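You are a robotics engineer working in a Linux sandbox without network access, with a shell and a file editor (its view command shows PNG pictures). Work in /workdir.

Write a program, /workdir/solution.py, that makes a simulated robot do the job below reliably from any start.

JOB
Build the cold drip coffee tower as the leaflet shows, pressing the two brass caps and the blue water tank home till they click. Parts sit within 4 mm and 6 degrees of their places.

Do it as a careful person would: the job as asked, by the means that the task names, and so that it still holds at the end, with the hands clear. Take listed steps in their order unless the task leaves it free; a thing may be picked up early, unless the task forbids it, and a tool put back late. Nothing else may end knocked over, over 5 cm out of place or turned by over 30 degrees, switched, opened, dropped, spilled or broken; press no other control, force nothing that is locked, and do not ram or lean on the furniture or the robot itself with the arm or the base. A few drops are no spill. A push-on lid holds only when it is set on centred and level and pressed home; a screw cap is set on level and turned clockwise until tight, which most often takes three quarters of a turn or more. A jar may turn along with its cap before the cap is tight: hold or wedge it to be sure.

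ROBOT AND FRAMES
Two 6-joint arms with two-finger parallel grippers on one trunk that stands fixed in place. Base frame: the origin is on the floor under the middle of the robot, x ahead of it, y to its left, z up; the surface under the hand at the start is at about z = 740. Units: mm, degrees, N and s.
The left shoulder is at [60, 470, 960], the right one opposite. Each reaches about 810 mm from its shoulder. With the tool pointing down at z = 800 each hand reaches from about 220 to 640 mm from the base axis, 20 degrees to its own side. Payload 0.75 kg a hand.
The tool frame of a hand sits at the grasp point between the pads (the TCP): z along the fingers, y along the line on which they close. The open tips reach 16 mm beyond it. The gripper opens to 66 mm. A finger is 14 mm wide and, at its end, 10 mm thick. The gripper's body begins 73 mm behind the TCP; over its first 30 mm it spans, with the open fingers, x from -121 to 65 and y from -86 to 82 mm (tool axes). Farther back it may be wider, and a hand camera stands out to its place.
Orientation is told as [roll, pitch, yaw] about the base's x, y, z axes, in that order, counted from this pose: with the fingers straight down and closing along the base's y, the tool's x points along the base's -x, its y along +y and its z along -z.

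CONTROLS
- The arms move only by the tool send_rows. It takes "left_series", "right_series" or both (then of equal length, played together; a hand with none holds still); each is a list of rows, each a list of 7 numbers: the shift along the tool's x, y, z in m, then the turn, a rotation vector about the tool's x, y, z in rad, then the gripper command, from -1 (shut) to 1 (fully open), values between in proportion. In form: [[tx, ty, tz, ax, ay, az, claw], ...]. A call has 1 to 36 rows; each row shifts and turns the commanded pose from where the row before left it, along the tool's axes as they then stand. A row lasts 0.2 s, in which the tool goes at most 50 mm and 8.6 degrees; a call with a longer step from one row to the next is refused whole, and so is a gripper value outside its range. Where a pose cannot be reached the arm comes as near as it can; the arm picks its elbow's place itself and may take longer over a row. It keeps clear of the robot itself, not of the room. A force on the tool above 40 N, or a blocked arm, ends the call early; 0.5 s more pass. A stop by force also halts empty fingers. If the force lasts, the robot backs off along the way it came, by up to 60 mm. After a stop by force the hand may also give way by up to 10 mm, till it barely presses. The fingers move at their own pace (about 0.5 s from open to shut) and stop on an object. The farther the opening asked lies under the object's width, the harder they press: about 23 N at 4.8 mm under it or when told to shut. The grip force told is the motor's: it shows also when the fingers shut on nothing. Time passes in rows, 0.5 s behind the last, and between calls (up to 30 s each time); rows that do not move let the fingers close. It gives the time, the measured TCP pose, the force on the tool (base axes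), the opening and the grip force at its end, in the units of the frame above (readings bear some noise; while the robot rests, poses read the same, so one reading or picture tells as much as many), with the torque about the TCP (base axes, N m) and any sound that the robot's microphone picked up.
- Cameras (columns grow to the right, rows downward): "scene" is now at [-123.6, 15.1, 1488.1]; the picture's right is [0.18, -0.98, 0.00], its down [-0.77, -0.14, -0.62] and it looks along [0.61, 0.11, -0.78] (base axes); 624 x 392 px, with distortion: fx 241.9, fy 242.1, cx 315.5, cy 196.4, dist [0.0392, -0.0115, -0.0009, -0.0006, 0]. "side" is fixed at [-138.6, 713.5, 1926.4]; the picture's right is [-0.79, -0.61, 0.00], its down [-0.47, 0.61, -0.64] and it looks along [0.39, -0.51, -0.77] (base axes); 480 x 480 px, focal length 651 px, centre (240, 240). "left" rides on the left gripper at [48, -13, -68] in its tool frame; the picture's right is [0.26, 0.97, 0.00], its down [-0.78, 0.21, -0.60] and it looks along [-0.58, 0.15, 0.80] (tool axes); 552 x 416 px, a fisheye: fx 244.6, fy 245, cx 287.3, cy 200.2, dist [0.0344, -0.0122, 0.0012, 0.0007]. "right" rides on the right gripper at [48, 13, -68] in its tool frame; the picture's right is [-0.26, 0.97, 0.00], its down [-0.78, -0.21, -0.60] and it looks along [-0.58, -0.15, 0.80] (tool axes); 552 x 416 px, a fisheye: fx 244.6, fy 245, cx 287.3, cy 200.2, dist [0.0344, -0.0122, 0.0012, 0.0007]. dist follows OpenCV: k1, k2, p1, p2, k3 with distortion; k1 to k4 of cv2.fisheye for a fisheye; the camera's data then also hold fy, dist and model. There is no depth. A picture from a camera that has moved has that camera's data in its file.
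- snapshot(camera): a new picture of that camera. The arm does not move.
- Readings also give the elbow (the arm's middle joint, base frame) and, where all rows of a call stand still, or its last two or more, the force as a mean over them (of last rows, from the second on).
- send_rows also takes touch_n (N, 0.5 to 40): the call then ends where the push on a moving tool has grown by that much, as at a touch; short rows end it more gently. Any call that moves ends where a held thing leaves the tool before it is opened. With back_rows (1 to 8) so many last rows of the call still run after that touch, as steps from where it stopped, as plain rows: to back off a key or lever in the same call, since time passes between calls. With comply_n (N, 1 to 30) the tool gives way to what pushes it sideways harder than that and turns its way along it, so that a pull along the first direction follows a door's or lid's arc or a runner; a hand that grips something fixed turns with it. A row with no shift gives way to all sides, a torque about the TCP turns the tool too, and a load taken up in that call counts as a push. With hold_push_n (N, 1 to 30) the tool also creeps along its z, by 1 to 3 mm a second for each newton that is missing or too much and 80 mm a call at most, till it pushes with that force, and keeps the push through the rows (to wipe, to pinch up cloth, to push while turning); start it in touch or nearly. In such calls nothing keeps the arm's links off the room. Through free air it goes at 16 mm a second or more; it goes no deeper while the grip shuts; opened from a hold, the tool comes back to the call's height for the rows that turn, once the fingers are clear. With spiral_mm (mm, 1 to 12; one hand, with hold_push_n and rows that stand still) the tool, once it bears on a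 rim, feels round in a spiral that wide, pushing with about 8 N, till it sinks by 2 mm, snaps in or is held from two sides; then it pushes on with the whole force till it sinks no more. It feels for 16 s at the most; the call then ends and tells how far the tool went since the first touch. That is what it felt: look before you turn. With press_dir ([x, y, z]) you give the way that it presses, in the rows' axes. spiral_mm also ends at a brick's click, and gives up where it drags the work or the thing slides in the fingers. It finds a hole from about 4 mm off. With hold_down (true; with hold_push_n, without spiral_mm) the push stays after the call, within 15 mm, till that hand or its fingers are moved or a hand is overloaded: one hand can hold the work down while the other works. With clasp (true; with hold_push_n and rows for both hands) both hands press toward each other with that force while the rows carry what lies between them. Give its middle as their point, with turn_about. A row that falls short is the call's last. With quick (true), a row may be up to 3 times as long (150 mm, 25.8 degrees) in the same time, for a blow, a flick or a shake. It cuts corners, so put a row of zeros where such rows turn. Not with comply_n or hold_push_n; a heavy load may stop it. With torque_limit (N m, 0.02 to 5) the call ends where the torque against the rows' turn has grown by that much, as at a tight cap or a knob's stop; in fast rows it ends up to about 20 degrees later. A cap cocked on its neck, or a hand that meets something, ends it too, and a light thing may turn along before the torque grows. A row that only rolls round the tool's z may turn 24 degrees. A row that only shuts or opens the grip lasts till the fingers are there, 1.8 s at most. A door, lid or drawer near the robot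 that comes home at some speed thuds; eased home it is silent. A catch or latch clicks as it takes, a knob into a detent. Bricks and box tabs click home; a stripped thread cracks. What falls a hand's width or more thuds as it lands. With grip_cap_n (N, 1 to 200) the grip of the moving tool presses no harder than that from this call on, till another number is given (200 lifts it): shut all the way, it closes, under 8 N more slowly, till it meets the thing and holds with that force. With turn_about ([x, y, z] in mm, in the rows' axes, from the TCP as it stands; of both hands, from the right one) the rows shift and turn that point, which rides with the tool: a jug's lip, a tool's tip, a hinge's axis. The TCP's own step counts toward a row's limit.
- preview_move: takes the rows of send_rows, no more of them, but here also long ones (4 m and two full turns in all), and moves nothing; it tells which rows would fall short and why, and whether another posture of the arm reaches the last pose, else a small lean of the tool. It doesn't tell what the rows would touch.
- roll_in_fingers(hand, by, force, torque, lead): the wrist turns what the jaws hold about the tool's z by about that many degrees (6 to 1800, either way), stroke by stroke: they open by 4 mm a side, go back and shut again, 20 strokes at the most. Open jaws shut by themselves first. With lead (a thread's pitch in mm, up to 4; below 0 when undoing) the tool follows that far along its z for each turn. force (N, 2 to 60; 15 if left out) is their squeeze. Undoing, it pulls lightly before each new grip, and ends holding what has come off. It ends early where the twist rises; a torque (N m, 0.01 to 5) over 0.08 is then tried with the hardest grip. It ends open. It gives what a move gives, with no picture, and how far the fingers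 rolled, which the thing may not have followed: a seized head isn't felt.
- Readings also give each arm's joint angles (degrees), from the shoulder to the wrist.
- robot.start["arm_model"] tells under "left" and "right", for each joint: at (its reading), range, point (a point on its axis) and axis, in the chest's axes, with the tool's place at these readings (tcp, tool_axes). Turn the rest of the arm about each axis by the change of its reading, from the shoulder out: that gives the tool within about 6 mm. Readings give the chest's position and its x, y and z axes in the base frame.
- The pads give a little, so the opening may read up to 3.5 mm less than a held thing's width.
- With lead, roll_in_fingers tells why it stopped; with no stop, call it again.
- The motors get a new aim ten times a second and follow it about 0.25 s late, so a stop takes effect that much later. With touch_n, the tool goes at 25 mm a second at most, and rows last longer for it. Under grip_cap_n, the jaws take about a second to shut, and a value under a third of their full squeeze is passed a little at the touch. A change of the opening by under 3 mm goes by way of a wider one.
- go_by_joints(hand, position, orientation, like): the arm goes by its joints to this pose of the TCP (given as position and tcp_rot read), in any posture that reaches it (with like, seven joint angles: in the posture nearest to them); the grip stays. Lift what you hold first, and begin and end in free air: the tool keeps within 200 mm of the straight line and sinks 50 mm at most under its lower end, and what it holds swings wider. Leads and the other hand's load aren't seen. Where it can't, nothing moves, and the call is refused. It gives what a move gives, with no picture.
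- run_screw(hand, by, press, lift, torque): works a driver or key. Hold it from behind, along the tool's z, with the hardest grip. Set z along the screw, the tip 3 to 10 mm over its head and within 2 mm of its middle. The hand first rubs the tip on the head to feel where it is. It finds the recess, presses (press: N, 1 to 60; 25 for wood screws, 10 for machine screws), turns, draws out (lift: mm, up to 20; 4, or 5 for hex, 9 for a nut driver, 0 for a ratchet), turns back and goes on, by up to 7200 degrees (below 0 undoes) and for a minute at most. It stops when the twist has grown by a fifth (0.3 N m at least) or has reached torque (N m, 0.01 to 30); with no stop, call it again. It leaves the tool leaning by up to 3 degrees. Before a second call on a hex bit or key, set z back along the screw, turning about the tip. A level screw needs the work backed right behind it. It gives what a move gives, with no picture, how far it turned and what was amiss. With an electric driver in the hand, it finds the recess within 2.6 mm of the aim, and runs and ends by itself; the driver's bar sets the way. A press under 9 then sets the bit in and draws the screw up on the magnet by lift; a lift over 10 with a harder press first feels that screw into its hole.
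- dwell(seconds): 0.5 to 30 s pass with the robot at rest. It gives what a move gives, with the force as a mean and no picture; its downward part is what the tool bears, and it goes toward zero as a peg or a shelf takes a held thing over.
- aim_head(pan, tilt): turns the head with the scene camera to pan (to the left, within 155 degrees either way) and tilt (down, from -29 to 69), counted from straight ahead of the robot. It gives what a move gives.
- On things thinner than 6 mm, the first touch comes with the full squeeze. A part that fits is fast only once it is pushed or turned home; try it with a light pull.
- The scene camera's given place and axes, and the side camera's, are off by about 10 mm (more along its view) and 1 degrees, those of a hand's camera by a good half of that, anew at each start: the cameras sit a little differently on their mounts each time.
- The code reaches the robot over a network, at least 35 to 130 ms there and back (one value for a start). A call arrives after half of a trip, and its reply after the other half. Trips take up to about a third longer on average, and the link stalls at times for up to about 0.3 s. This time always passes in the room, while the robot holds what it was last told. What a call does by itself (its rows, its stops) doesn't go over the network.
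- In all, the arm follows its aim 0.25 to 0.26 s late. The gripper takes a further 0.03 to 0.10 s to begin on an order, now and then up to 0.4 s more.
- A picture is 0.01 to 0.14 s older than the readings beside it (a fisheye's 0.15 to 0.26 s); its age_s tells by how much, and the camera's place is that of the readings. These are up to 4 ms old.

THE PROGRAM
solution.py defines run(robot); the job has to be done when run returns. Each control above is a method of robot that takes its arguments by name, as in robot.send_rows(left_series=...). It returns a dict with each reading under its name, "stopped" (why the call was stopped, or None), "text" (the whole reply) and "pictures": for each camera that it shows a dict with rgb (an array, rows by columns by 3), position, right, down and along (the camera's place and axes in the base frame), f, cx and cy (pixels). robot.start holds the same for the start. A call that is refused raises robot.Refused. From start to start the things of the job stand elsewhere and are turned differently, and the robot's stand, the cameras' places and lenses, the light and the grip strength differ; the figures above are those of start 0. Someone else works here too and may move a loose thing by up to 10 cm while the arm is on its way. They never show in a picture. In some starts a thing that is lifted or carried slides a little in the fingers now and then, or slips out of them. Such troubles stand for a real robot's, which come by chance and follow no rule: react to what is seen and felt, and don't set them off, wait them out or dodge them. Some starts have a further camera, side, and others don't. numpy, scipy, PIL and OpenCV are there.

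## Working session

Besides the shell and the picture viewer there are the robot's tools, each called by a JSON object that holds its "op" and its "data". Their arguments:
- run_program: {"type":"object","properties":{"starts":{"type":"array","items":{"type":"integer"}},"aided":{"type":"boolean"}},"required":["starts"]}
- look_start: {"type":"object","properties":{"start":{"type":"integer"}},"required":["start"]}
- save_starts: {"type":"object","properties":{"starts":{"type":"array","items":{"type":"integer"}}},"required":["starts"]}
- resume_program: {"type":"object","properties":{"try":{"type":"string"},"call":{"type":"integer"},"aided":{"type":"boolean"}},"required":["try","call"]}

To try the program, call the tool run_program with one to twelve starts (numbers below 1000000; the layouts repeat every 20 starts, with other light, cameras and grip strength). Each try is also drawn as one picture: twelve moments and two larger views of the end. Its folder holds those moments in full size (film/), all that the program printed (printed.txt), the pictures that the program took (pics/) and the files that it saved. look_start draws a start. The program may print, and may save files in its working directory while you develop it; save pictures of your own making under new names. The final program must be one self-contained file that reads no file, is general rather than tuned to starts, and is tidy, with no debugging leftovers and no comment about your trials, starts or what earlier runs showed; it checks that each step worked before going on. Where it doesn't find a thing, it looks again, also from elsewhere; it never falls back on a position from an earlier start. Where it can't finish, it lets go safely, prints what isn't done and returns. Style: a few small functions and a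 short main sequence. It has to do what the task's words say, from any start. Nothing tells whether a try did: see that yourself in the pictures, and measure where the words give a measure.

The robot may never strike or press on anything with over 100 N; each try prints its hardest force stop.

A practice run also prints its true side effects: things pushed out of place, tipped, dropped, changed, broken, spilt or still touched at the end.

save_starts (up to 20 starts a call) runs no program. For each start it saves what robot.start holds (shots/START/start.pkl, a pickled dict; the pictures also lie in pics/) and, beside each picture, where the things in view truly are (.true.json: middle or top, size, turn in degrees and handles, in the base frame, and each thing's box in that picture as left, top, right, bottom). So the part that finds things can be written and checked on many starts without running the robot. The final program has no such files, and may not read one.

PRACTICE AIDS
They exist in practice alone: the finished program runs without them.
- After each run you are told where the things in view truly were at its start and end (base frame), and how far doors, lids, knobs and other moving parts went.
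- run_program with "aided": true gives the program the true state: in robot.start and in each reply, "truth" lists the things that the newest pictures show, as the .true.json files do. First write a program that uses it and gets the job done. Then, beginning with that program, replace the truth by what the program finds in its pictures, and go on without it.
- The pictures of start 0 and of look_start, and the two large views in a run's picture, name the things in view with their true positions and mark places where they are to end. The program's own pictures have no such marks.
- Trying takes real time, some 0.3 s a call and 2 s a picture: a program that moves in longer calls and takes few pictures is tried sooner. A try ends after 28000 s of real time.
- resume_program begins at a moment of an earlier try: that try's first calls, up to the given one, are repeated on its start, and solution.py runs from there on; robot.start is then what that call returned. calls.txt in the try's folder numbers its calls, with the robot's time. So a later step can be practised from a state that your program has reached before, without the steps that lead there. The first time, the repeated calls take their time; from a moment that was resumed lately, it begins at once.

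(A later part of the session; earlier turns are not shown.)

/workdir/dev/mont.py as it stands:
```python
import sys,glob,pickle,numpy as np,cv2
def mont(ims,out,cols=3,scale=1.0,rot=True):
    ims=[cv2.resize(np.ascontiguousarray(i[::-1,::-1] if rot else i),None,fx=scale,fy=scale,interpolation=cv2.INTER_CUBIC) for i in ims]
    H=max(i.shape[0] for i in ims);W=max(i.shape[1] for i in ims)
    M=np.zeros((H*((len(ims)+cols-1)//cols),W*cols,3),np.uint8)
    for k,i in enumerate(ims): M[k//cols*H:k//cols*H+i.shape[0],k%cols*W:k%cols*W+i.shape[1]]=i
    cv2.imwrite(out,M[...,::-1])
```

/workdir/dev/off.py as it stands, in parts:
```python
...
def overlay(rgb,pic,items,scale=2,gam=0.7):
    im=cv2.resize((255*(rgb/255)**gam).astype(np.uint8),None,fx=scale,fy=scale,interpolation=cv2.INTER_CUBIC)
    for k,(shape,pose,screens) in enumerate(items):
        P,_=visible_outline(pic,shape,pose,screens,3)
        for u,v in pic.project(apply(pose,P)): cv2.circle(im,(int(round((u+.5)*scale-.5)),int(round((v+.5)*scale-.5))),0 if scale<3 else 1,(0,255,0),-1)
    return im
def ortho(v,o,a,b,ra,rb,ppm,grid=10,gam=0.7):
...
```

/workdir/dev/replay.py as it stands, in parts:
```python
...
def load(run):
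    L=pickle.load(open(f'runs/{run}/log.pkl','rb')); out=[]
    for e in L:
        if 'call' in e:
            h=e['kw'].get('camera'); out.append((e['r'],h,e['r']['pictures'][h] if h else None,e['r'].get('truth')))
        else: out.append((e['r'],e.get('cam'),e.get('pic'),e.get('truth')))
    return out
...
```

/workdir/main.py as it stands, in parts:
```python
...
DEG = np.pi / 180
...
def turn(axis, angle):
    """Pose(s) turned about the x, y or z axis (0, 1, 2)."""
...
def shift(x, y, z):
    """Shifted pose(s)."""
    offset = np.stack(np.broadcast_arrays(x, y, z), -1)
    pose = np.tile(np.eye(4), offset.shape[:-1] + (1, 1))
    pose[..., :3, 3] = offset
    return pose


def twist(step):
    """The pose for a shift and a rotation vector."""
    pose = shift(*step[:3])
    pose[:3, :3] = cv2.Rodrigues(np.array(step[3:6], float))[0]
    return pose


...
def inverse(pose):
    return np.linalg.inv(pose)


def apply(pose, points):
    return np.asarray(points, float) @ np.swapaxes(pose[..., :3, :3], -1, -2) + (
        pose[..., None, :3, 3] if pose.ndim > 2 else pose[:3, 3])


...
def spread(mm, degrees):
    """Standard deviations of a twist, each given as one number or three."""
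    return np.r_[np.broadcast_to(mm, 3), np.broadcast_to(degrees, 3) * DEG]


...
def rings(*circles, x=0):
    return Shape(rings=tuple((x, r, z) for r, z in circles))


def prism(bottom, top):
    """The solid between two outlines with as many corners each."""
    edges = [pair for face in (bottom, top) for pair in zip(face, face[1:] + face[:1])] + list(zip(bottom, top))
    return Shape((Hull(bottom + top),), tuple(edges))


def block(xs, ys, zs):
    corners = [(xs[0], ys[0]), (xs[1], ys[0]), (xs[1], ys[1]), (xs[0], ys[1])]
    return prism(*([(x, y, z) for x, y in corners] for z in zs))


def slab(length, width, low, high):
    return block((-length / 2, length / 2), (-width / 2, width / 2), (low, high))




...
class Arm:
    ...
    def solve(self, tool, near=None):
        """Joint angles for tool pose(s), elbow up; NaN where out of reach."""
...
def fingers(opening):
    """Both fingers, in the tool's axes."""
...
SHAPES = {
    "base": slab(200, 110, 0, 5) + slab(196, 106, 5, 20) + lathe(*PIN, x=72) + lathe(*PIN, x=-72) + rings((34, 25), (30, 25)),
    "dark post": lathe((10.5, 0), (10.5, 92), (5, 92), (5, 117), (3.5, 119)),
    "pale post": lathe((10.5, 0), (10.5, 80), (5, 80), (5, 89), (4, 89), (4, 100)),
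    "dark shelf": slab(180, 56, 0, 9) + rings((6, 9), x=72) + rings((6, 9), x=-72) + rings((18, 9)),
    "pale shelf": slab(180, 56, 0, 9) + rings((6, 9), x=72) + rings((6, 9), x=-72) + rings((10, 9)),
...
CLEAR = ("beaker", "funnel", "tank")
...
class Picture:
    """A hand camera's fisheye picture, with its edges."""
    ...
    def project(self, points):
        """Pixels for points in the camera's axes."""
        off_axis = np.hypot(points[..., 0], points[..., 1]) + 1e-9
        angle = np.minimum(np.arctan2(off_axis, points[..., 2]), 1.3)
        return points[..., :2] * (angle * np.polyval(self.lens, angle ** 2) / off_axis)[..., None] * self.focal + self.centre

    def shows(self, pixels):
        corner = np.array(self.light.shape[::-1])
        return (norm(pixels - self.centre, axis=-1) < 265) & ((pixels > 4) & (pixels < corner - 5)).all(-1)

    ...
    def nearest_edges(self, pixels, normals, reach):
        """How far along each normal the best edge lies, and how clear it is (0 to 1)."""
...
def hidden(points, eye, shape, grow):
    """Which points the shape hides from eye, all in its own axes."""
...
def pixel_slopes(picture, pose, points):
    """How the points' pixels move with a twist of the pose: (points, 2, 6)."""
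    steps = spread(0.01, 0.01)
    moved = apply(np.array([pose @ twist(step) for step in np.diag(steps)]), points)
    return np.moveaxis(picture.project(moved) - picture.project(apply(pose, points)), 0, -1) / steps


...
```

View /workdir/v/a.png

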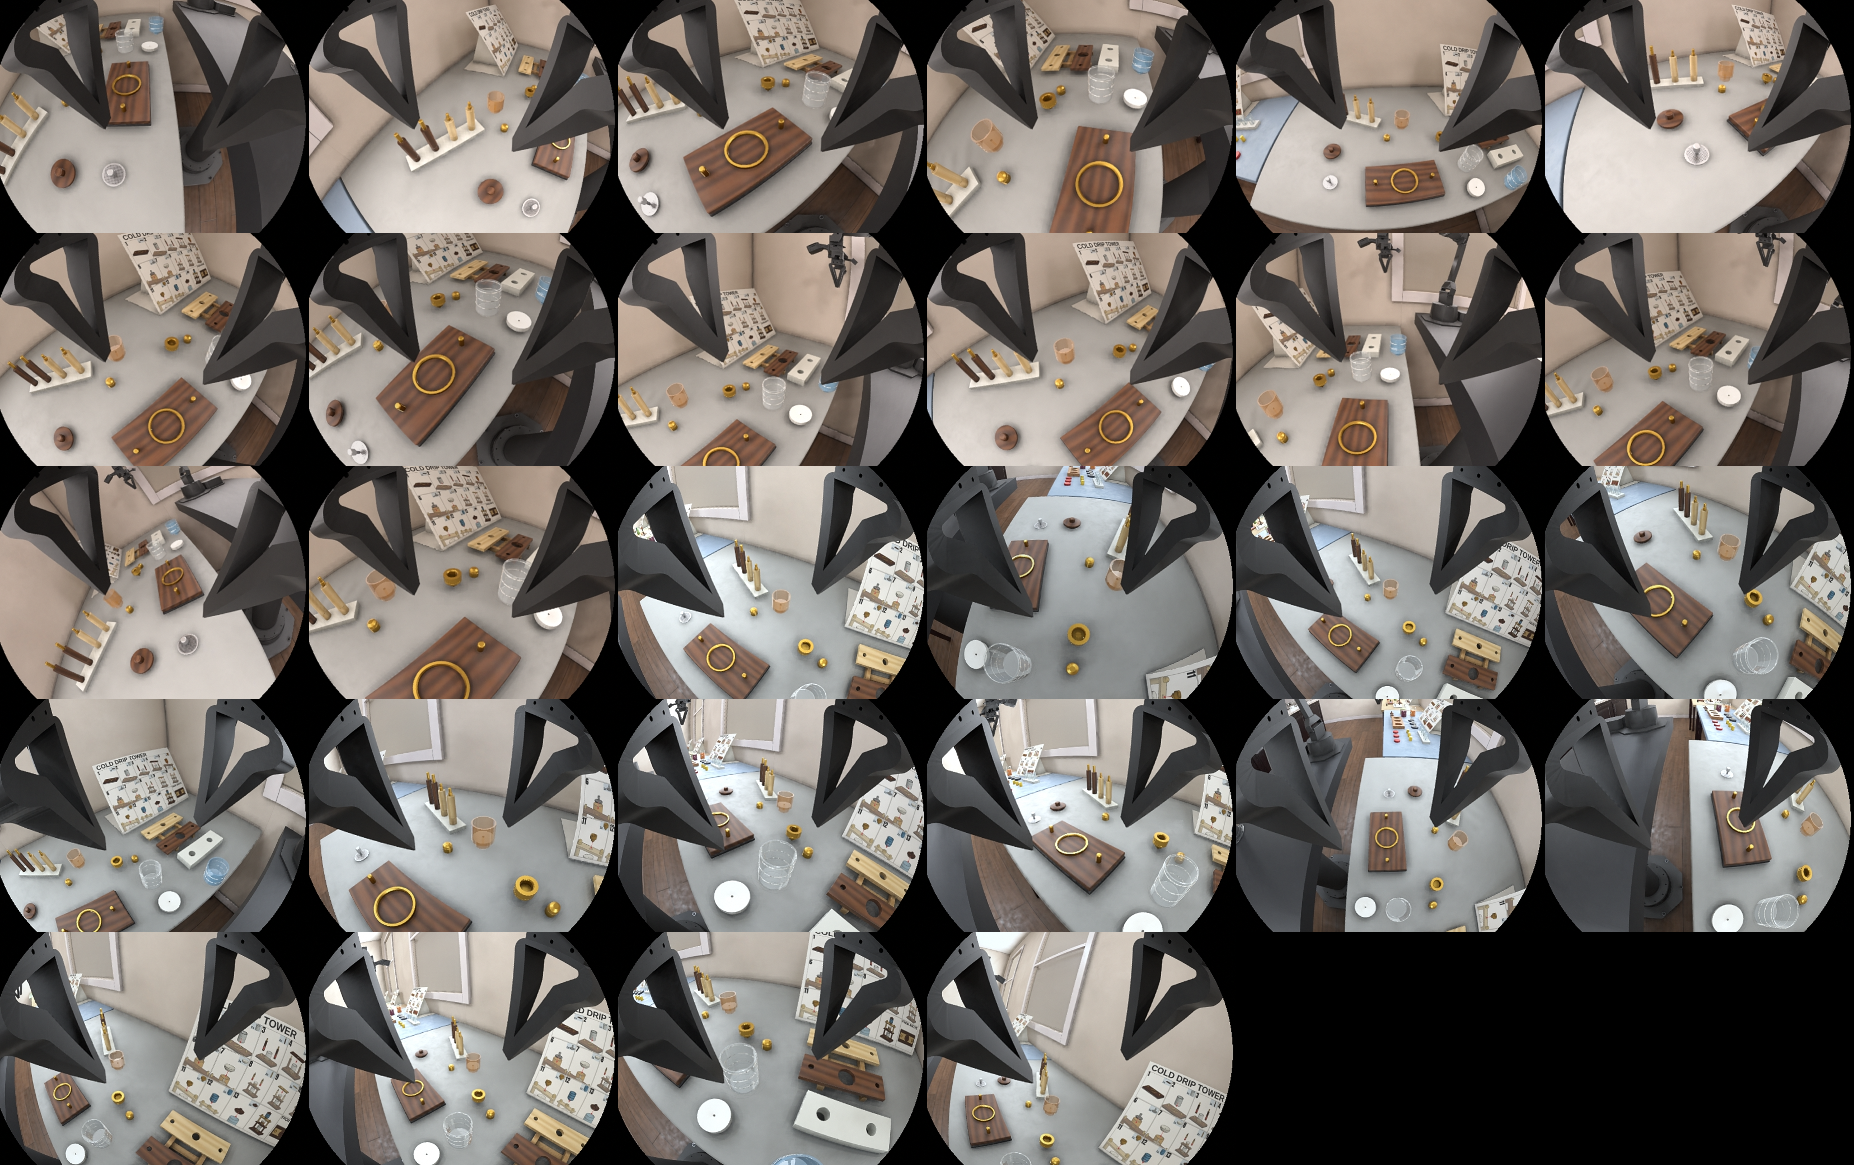

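```bash
cd /workdir; cat > dev/g1.py <<'E'
from off import *
V={v['i']:v for v in pickle.load(open('v/rep_007_start21.pkl','rb'))}
ims=[ortho(V[129],[0,0,763],[0,1,0],[1,0,0],(-520,-140),(300,720),2,20),ortho(V[97],[0,0,740],[0,1,0],[1,0,0],(-700,60),(160,1000),1,50),
 ortho(V[28],[0,0,752],[0,1,0],[1,0,0],(40,420),(460,880),2,20),ortho(V[40],[0,0,740],[0,1,0],[1,0,0],(-100,660),(160,1000),1,50)]
mont(ims,'v/a.png',2,1,rot=False)
E
python3 dev/g1.py
```

```text
(no output)
```

View /workdir/v/a.png

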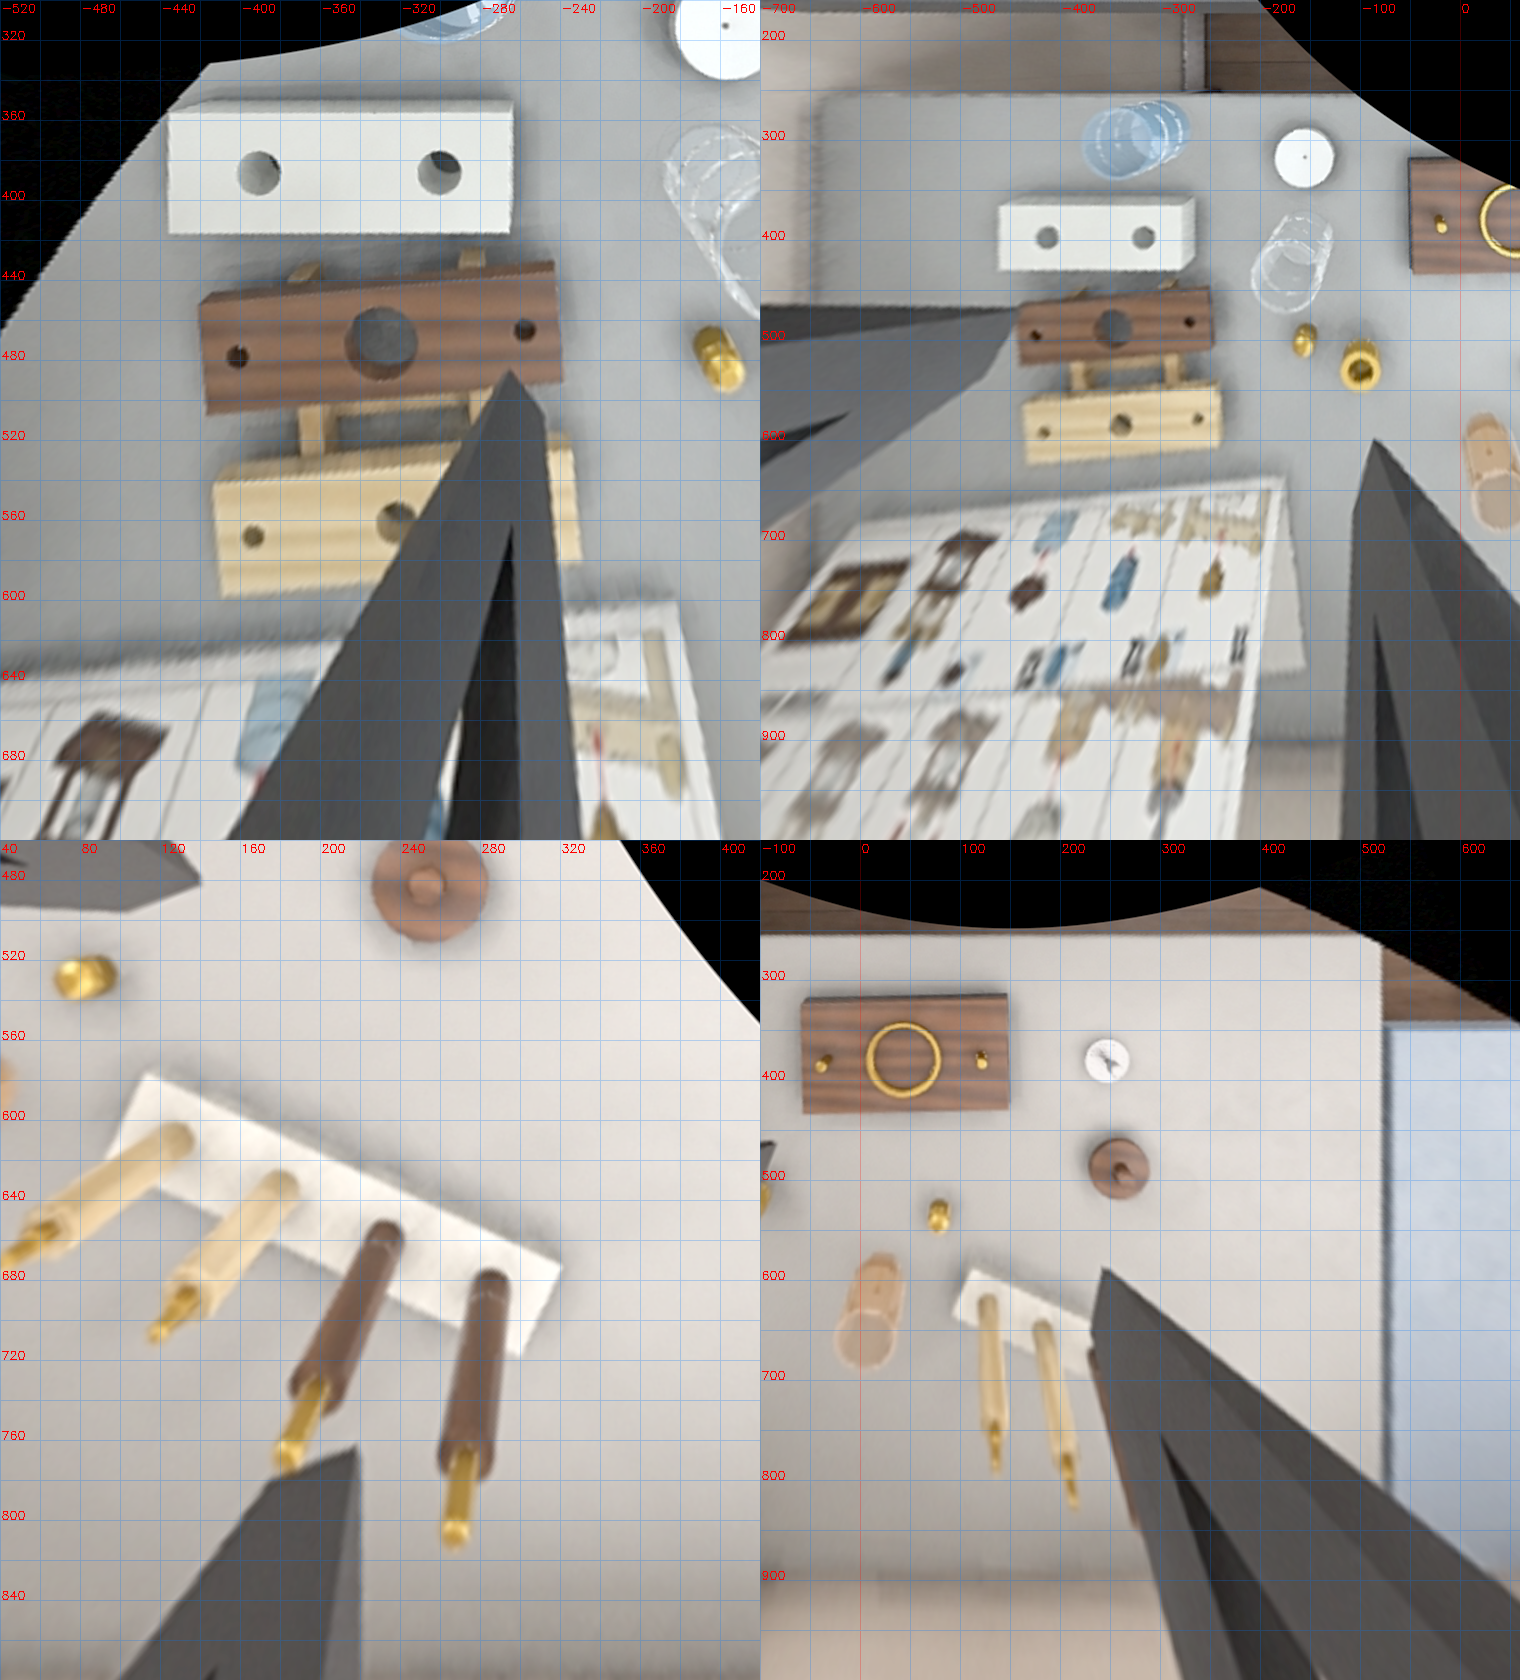

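```bash
cd /workdir; cat > dev/geo.py <<'E'
from off import *
import main
class FastHull:
    def __init__(s,c): pass
def fixed(shape,eye,counts=None,step=None):
    lines=[np.array(e,float) for e in shape.edges]
    for x,r0,z0,r1,z1 in shape.walls:
        g=(r0+(r1-r0)*(eye[2]-z0)/(z1-z0))/np.hypot(eye[0]-x,eye[1])
        for side in(-1,1):
            a=np.arctan2(eye[1],eye[0]-x)+side*np.arccos(np.clip(g,-1,1)); lines.append(np.array([(x+r*np.cos(a),r*np.sin(a),z) for r,z in((r0,z0),(r1,z1))]))
    if counts is None: counts=[int(norm(b-a)/step) for a,b in lines]+[max(4,int(2*np.pi*r/step)) for x,r,z in shape.rings]
    P=[];W=[]
    for (a,b),n in zip(lines,counts): P.append(a+np.outer((np.arange(n)+.5)/max(n,1),b-a)); W.append(np.tile((b-a)/norm(b-a),(n,1)))
    for (x,r,z),n in zip(shape.rings,counts[len(lines):]):
        t=np.arange(n)*2*np.pi/n; P.append(np.c_[x+r*np.cos(t),r*np.sin(t),z+0*t]); W.append(np.c_[-np.sin(t),np.cos(t),0*t])
    return np.vstack(P),np.vstack(W),counts
def light(fn,g):
    H=main.Hull; main.Hull=FastHull
    try: return fn(g)
    finally: main.Hull=H
def fit(fn,g0,sg,views,bands=(6,4,3,2,2,1.5),place=None,jit=spread(.3,.05),verbose=True):
    """views: (pic, pose in camera, screens). fn(g)->shape; place(g)->extra pose; each view has own jitter"""
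    g=np.array(g0,float); sg=np.broadcast_to(sg,g.shape)+1e-6; n=len(g); place=place or (lambda g:np.eye(4)); U=np.zeros((len(views),6))
    for band in bands:
        sh=fn(g); shs=[light(fn,g+1e-3*e) for e in np.eye(n)]; obs=[]
        for v,(pic,T,scr) in enumerate(views):
            pose=T@place(g)@twist(U[v]); eye=inverse(pose)[:3,3]; P,W,c=fixed(sh,eye,None,3*norm(eye)/245)
            ok=pic.shows(pic.project(apply(pose,P)))&~hidden(P,eye,sh,-.2)
            for s,pl in scr:
                back=inverse(pl); ok[ok]=~hidden(apply(back@pose,P[ok]),back[:3,3],s,1.)
            if ok.sum()<10: continue
            uv,nn=pic.lines(apply(pose,P[ok]),W[ok]@pose[:3,:3].T); off,cl=pic.nearest_edges(uv,nn,band)
            Jg=np.array([((pic.project(apply(T@place(g+1e-3*e)@twist(U[v]),fixed(s,eye,c)[0][ok]))-uv)*nn).sum(1)/1e-3 for e,s in zip(np.eye(n),shs)]).T
            obs.append((v,off,cl,Jg,np.einsum('nik,ni->nk',pixel_slopes(pic,pose,P[ok]),nn)))
        d=np.zeros(n); dU=np.zeros_like(U); j=jit+1e-6
        for _ in range(4):
            H=np.diag(1/sg**2); b=(g0-g)/sg**2; keep=[]; ws=[]
            for v,off,cl,Jg,Ju in obs:
                w=cl/(1+((off-Jg@d-Ju@dU[v])/(.4*band))**2); ws.append(w.mean()); w=w/.25/(1+w.sum()/100)
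                Hi=inverse(Ju.T@(w[:,None]*Ju)+np.diag(1/j**2)); X=Jg.T@(w[:,None]*Ju); bu=Ju.T@(w*off)-U[v]/j**2
                H+=Jg.T@(w[:,None]*Jg)-X@Hi@X.T; b+=Jg.T@(w*off)-X@Hi@bu; keep.append((v,Hi,X,bu))
            d=np.linalg.solve(H,b)
            for v,Hi,X,bu in keep: dU[v]=Hi@(bu-X.T@d)
        g+=d; U+=dU
    if verbose: print(len(obs),'views, w %.2f'%np.mean(ws),g,'+-',np.sqrt(np.diag(inverse(H))))
    return g,U
E
cat > dev/g2.py <<'E'
from geo import *
V=pickle.load(open('v/rep_007_start21.pkl','rb'))[8:]
views=[]
for v in V:
    c=inverse(v['cam']); views.append((Picture(v['data']),c,[(fingers(v['opening']),c@v['hand'])]+[(SHAPES[k],c@p) for k,p in v['things'] if k not in CLEAR]))
place=lambda g: shift(g[0],g[1],740)@turn(2,g[2]*DEG)
def stand(g): return slab(g[3],g[4],0,g[5])+rings((g[6],g[5]),x=g[7])+rings((g[8],g[5]),x=g[9])
def rack(g): return slab(g[3],g[4],0,g[5])
def leaf(g):
    w,h,b,d=g[3:7]; return prism([(-w/2,0,0),(w/2,0,0),(w/2,4,0),(-w/2,4,0)],[(-w/2,b,h),(w/2,b,h),(w/2,b+4,h),(-w/2,b+4,h)])+block((-w/2,w/2),(4,d),(0,2))
out=[]
for fn,g0,sg,bands in ((stand,[386,-350,-90,170,60,24,11,45,11,-45],5,(6,4,3,2,2,1.5)),(rack,[647,206,65,230,50,12],5,(6,4,3,2,2,1.5)),(leaf,[660,-389,-84,425,285,100,190],[5,5,2,10,30,30,10],(20,15,12,10,8,6,4,3,2,2))):
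    g,U=fit(fn,g0,sg,views,bands,place); out.append((fn(g),place(g)))
ims=[overlay(V[k]['data']['rgb'],views[k][0],[(s,views[k][1]@p,views[k][2]) for s,p in out],2) for k in (6,22,40,56)]
mont(ims,'v/a.png',2,.85)
E
python3 dev/g2.py
```

```text
33 views, w 0.79 [ 386.28 -351.32  -89.94  170.84   60.3    22.49   10.69   40.18   10.68  -50.23] +- [0.07 0.15 0.03 0.21 0.07 0.11 0.09 0.16 0.08 0.14]
52 views, w 0.51 [656.87 209.39  65.21 233.17  51.07   3.17] +- [0.11 0.12 0.03 0.25 0.09 0.09]
54 views, w 0.73 [ 657.61 -388.88  -83.4   427.8   259.97  143.04  189.79] +- [0.1  0.17 0.02 0.3  0.08 0.19 0.22]
```

View /workdir/v/a.png

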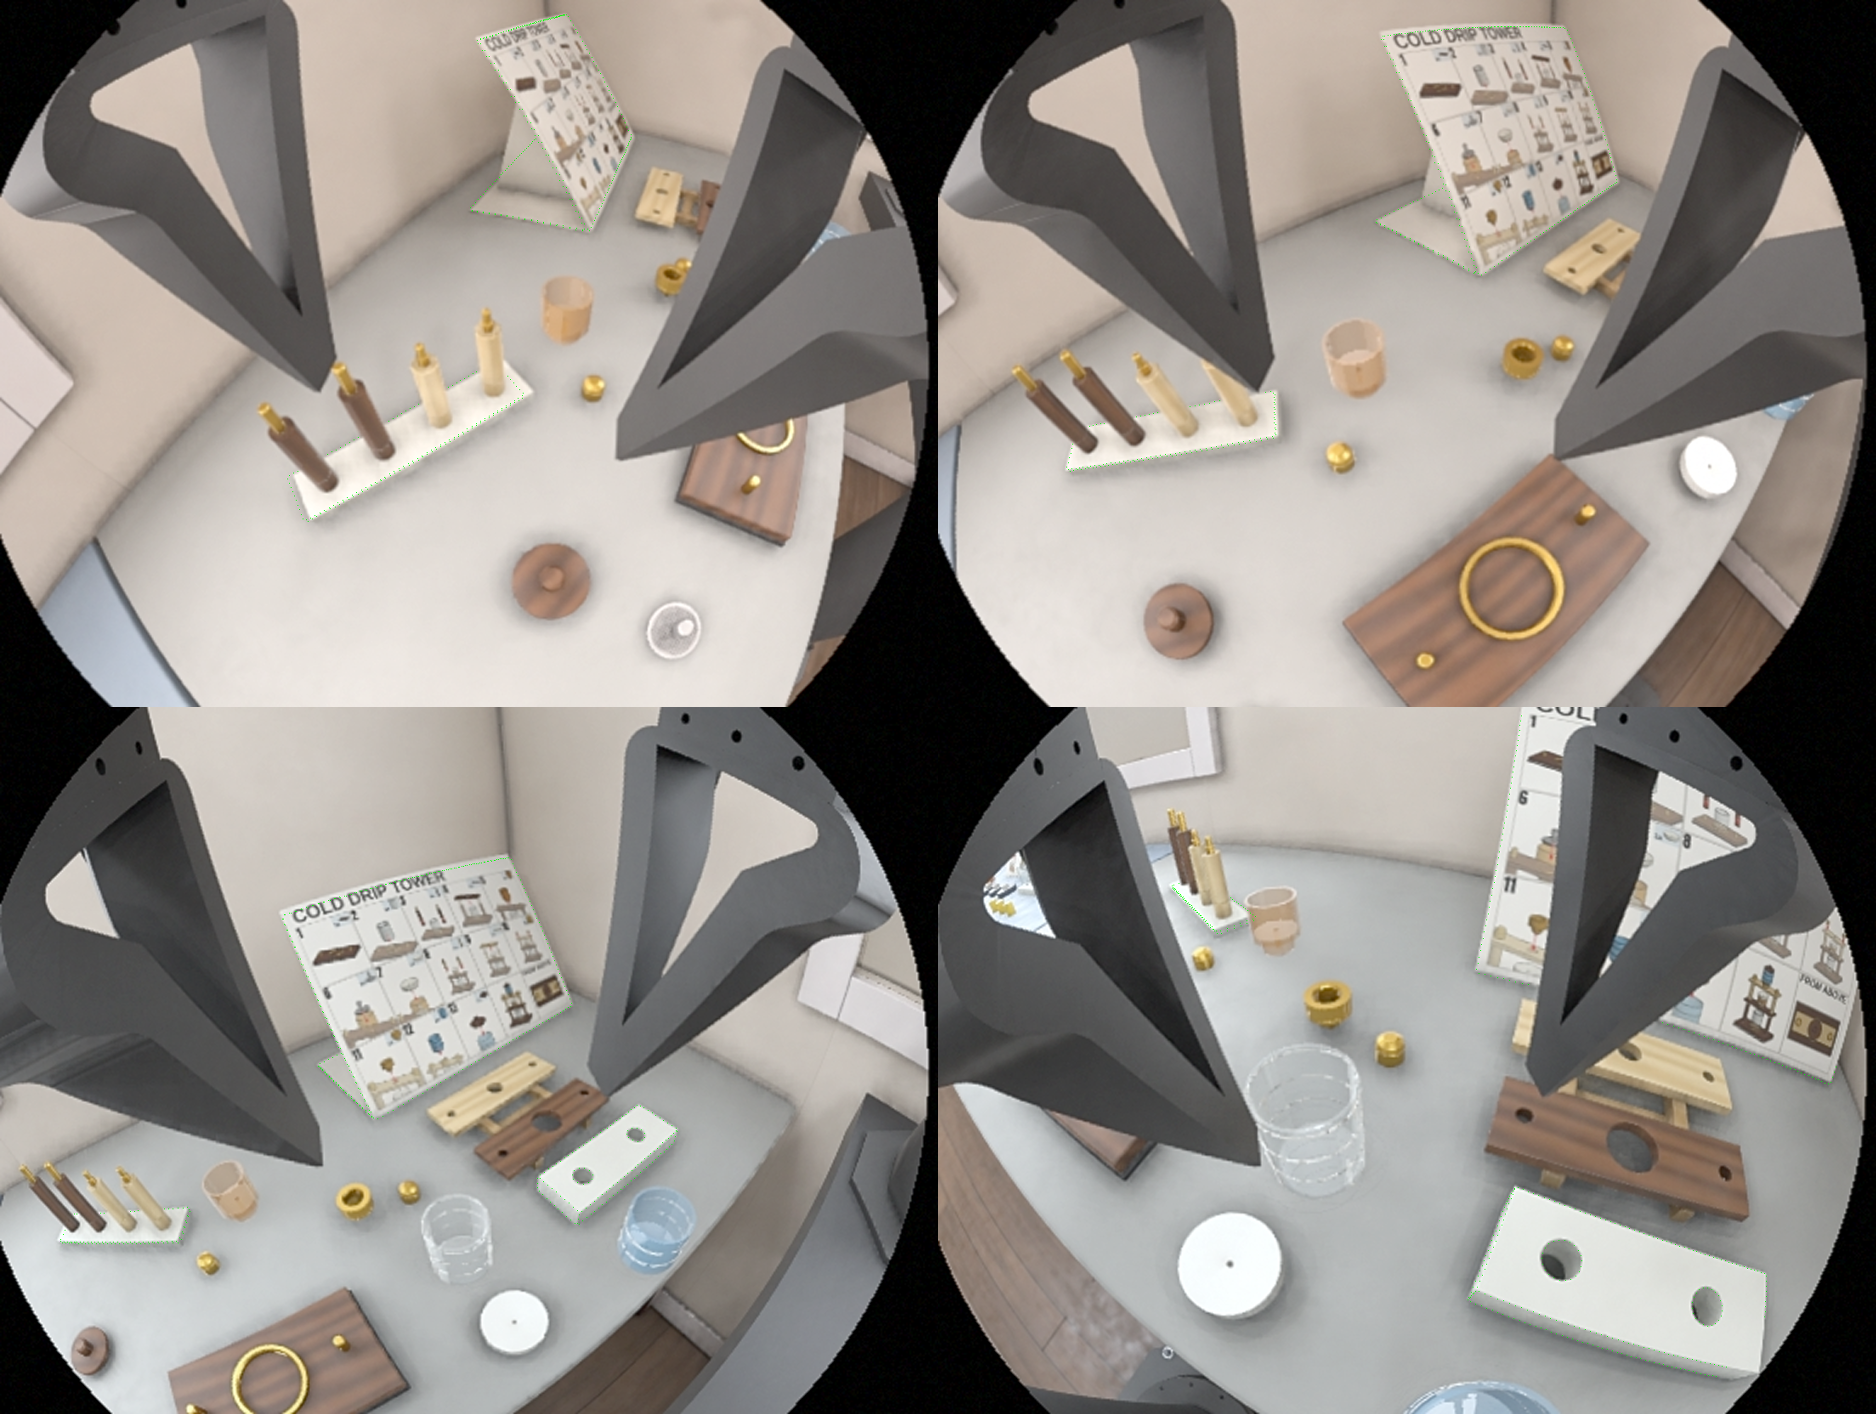

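```bash
cd /workdir; ls; wc -l src/*.py; cat build.py
```

```text
__pycache__
build.py
dev
main.py
pics
runs
shots
solution.py
src
start0
tr.py
v
   89 src/00_head.py
   59 src/05_belief.py
   81 src/08_shapes.py
  160 src/10_arm.py
   34 src/15_kinds.py
  151 src/20_picture.py
  574 total
import glob
open('/workdir/main.py','w').write('\n\n'.join(open(f).read() for f in sorted(glob.glob('/workdir/src/*.py'))))
```

```bash
cd /workdir; cat src/00_head.py src/05_belief.py src/08_shapes.py
```

```text
"""Builds the cold drip coffee tower with two camera-guided arms.

Lengths are in mm and angles in radians, unless a name says degrees. Poses are 4 x 4 matrices.
"""
from dataclasses import dataclass
from itertools import product

import cv2
import numpy as np
from numpy.linalg import norm
from scipy.spatial import ConvexHull
from scipy.spatial.transform import Rotation

DEG = np.pi / 180
TABLE = 740.0
UP = np.array([0.0, 0.0, 1.0])
RANDOM = np.random.default_rng(0)


class Trouble(Exception):
    """A step did not work."""


# ---------------------------------------------------------------- poses

def turn(axis, angle):
    """Pose(s) turned about the x, y or z axis (0, 1, 2)."""
    i, j = (axis + 1) % 3, (axis + 2) % 3
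    pose = np.tile(np.eye(4), np.shape(angle) + (1, 1))
    pose[..., i, i] = pose[..., j, j] = np.cos(angle)
    pose[..., j, i] = np.sin(angle)
    pose[..., i, j] = -np.sin(angle)
    return pose


def shift(x, y, z):
    """Shifted pose(s)."""
    offset = np.stack(np.broadcast_arrays(x, y, z), -1)
    pose = np.tile(np.eye(4), offset.shape[:-1] + (1, 1))
    pose[..., :3, 3] = offset
    return pose


def twist(step):
    """The pose for a shift and a rotation vector."""
    pose = shift(*step[:3])
    pose[:3, :3] = cv2.Rodrigues(np.array(step[3:6], float))[0]
    return pose


def untwist(pose):
    return np.r_[pose[:3, 3], Rotation.from_matrix(pose[:3, :3]).as_rotvec()]


def adjoint(pose):
    """Carries a small twist from a pose's own axes to its parent's."""
    axes = pose[:3, :3]
    return np.block([[axes, np.cross(pose[:3, 3], axes.T).T], [np.zeros((3, 3)), axes]])


def inverse(pose):
    return np.linalg.inv(pose)


def apply(pose, points):
    return np.asarray(points, float) @ np.swapaxes(pose[..., :3, :3], -1, -2) + (
        pose[..., None, :3, 3] if pose.ndim > 2 else pose[:3, 3])


def wrap(angle, period=2 * np.pi):
    return (angle + period / 2) % period - period / 2


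def yaw_of(pose):
    return np.arctan2(pose[1, 0], pose[0, 0])


def lean_of(pose):
    return np.arccos(np.clip(pose[2, 2], -1, 1))


def spread(mm, degrees):
    """Standard deviations of a twist, each given as one number or three."""
    return np.r_[np.broadcast_to(mm, 3), np.broadcast_to(degrees, 3) * DEG]


TOOL_DOWN = turn(1, np.pi)


# ---------------------------------------------------------------- what is known, and how well

class Belief:
    """A Kalman filter over the errors of all poses and of the arms' calibration, six numbers for each."""

    def __init__(self, room=44):
        self.nudges, self.cov = [], np.zeros((6 * room, 6 * room))

    def add(self, nudge, deviations):
        """Takes on six numbers; nudge(step) corrects them."""
        slot = slice(6 * len(self.nudges), 6 * len(self.nudges) + 6)
        self.nudges.append(nudge)
        self.fade(slot, 0, deviations)
        return slot

    def fade(self, slot, keep, deviations):
        """Keeps a share of what is known of these numbers, and adds fresh doubt."""
        self.cov[slot] *= keep
        self.cov[:, slot] *= keep
        self.cov[slot, slot] += np.diag(np.square(deviations))

    def fuse(self, slopes, information, pull):
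        """Takes in a measurement of slopes @ errors, in information form."""
        cross = self.cov @ slopes.T
        gain = cross @ inverse(np.eye(6) + information @ slopes @ cross)
        self.cov -= gain @ information @ cross.T
        self.cov = (self.cov + self.cov.T) / 2
        for nudge, step in zip(self.nudges, (gain @ pull).reshape(-1, 6)):
            nudge(step)


class Node:
    """An uncertain pose, told from its parent's (or from the base frame)."""

    def __init__(self, belief, parent=None, local=np.eye(4), deviations=np.zeros(6)):
        self.belief, self.parent, self.local = belief, parent, local
        self.slot = belief.add(self.nudge, deviations)

    def nudge(self, step):
        self.local = self.local @ twist(step)

    def pose(self):
        return self.parent.pose() @ self.local if self.parent else self.local

    def slopes(self):
        """This pose's twist, in the base frame, for each of the belief's numbers."""
        slopes = self.parent.slopes() if self.parent else np.zeros((6, len(self.belief.cov)))
        slopes[:, self.slot] += adjoint(self.pose())
        return slopes

    def put(self, parent, pose, deviations):
        """Starts afresh at a pose in the base frame, riding on parent."""
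        self.parent, self.local = parent, inverse(parent.pose()) @ pose if parent else pose
        self.belief.fade(self.slot, 0, deviations)

    def loosen(self, deviations):
        self.belief.fade(self.slot, 1, deviations)


# ---------------------------------------------------------------- shapes

class Hull:
    """A convex solid, as the planes that bound it."""

    def __init__(self, corners):
        self.corners = np.array(corners, float)
        self.planes = np.unique(ConvexHull(self.corners).equations.round(5), axis=0).astype(np.float32)
        self.middle = (self.corners.min(0) + self.corners.max(0)) / 2
        self.radius = norm(self.corners - self.middle, axis=1).max()

    def heights(self, points):
        return np.float32(points) @ self.planes[:, :3].T + self.planes[:, 3]

    def hides(self, points, eye, grow):
        """Which points lie behind the solid, grown by so much."""
        near, far = self.heights(eye) - grow, self.heights(points) - grow
        share = near / np.where(near == far, 1e-9, near - far)
        enter = np.where(near > 0, np.where(far < 0, share, 2), 0).max(1)
        leave = np.where((far > 0) & (near <= 0), share, 1).min(1)
        return enter < leave


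@dataclass
class Shape:
    """Solids, and the straight edges, rings (x, radius, z) and turned walls (x, r0, z0, r1, z1) that show."""
    hulls: tuple = ()
    edges: tuple = ()
    rings: tuple = ()
    walls: tuple = ()

    def __add__(self, other):
        return Shape(*(a + b for a, b in zip(vars(self).values(), vars(other).values())))

    def outline(self, eye, step):
        """Points along all lines that could show from eye, and the lines' directions there."""
        lines, points, ways = list(self.edges), [np.zeros((0, 3))], [np.zeros((0, 3))]
        for x, r0, z0, r1, z1 in self.walls:
            graze = (r0 + (r1 - r0) * (eye[2] - z0) / (z1 - z0)) / np.hypot(eye[0] - x, eye[1])
            for side in (-1, 1) if abs(graze) < 1 else ():
                angle = np.arctan2(eye[1], eye[0] - x) + side * np.arccos(graze)
                lines.append([(x + r * np.cos(angle), r * np.sin(angle), z) for r, z in ((r0, z0), (r1, z1))])
        for start, end in np.array(lines, float).reshape(-1, 2, 3):
            count = int(norm(end - start) / step)
            points.append(start + np.outer((np.arange(count) + 0.5) / max(count, 1), end - start))
            ways.append(np.tile((end - start) / norm(end - start), (count, 1)))
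        for x, radius, z in self.rings:
            angle = np.linspace(0, 2 * np.pi, max(4, int(2 * np.pi * radius / step)), endpoint=False)
            points.append(np.c_[x + radius * np.cos(angle), radius * np.sin(angle), z + 0 * angle])
            ways.append(np.c_[-np.sin(angle), np.cos(angle), 0 * angle])
        return np.vstack(points), np.vstack(ways)


def lathe(*profile, x=0):
    """A turned shape from its (radius, height) corners, bottom first."""
    walls = tuple((x, *a, *b) for a, b in zip(profile, profile[1:]) if b[1] > a[1])
    angles = np.arange(16) * np.pi / 8
    hulls = tuple(Hull([(x + r * np.cos(a), r * np.sin(a), z) for r, z in ((r0, z0), (r1, z1)) for a in angles])
                  for _, r0, z0, r1, z1 in walls)
    return Shape(hulls, (), tuple((x, r, z) for r, z in profile), walls)


def rings(*circles, x=0):
    return Shape(rings=tuple((x, r, z) for r, z in circles))


def prism(bottom, top):
    """The solid between two outlines with as many corners each."""
    edges = [pair for face in (bottom, top) for pair in zip(face, face[1:] + face[:1])] + list(zip(bottom, top))
    return Shape((Hull(bottom + top),), tuple(edges))


def block(xs, ys, zs):
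    corners = [(xs[0], ys[0]), (xs[1], ys[0]), (xs[1], ys[1]), (xs[0], ys[1])]
    return prism(*([(x, y, z) for x, y in corners] for z in zs))


def slab(length, width, low, high):
    return block((-length / 2, length / 2), (-width / 2, width / 2), (low, high))
```

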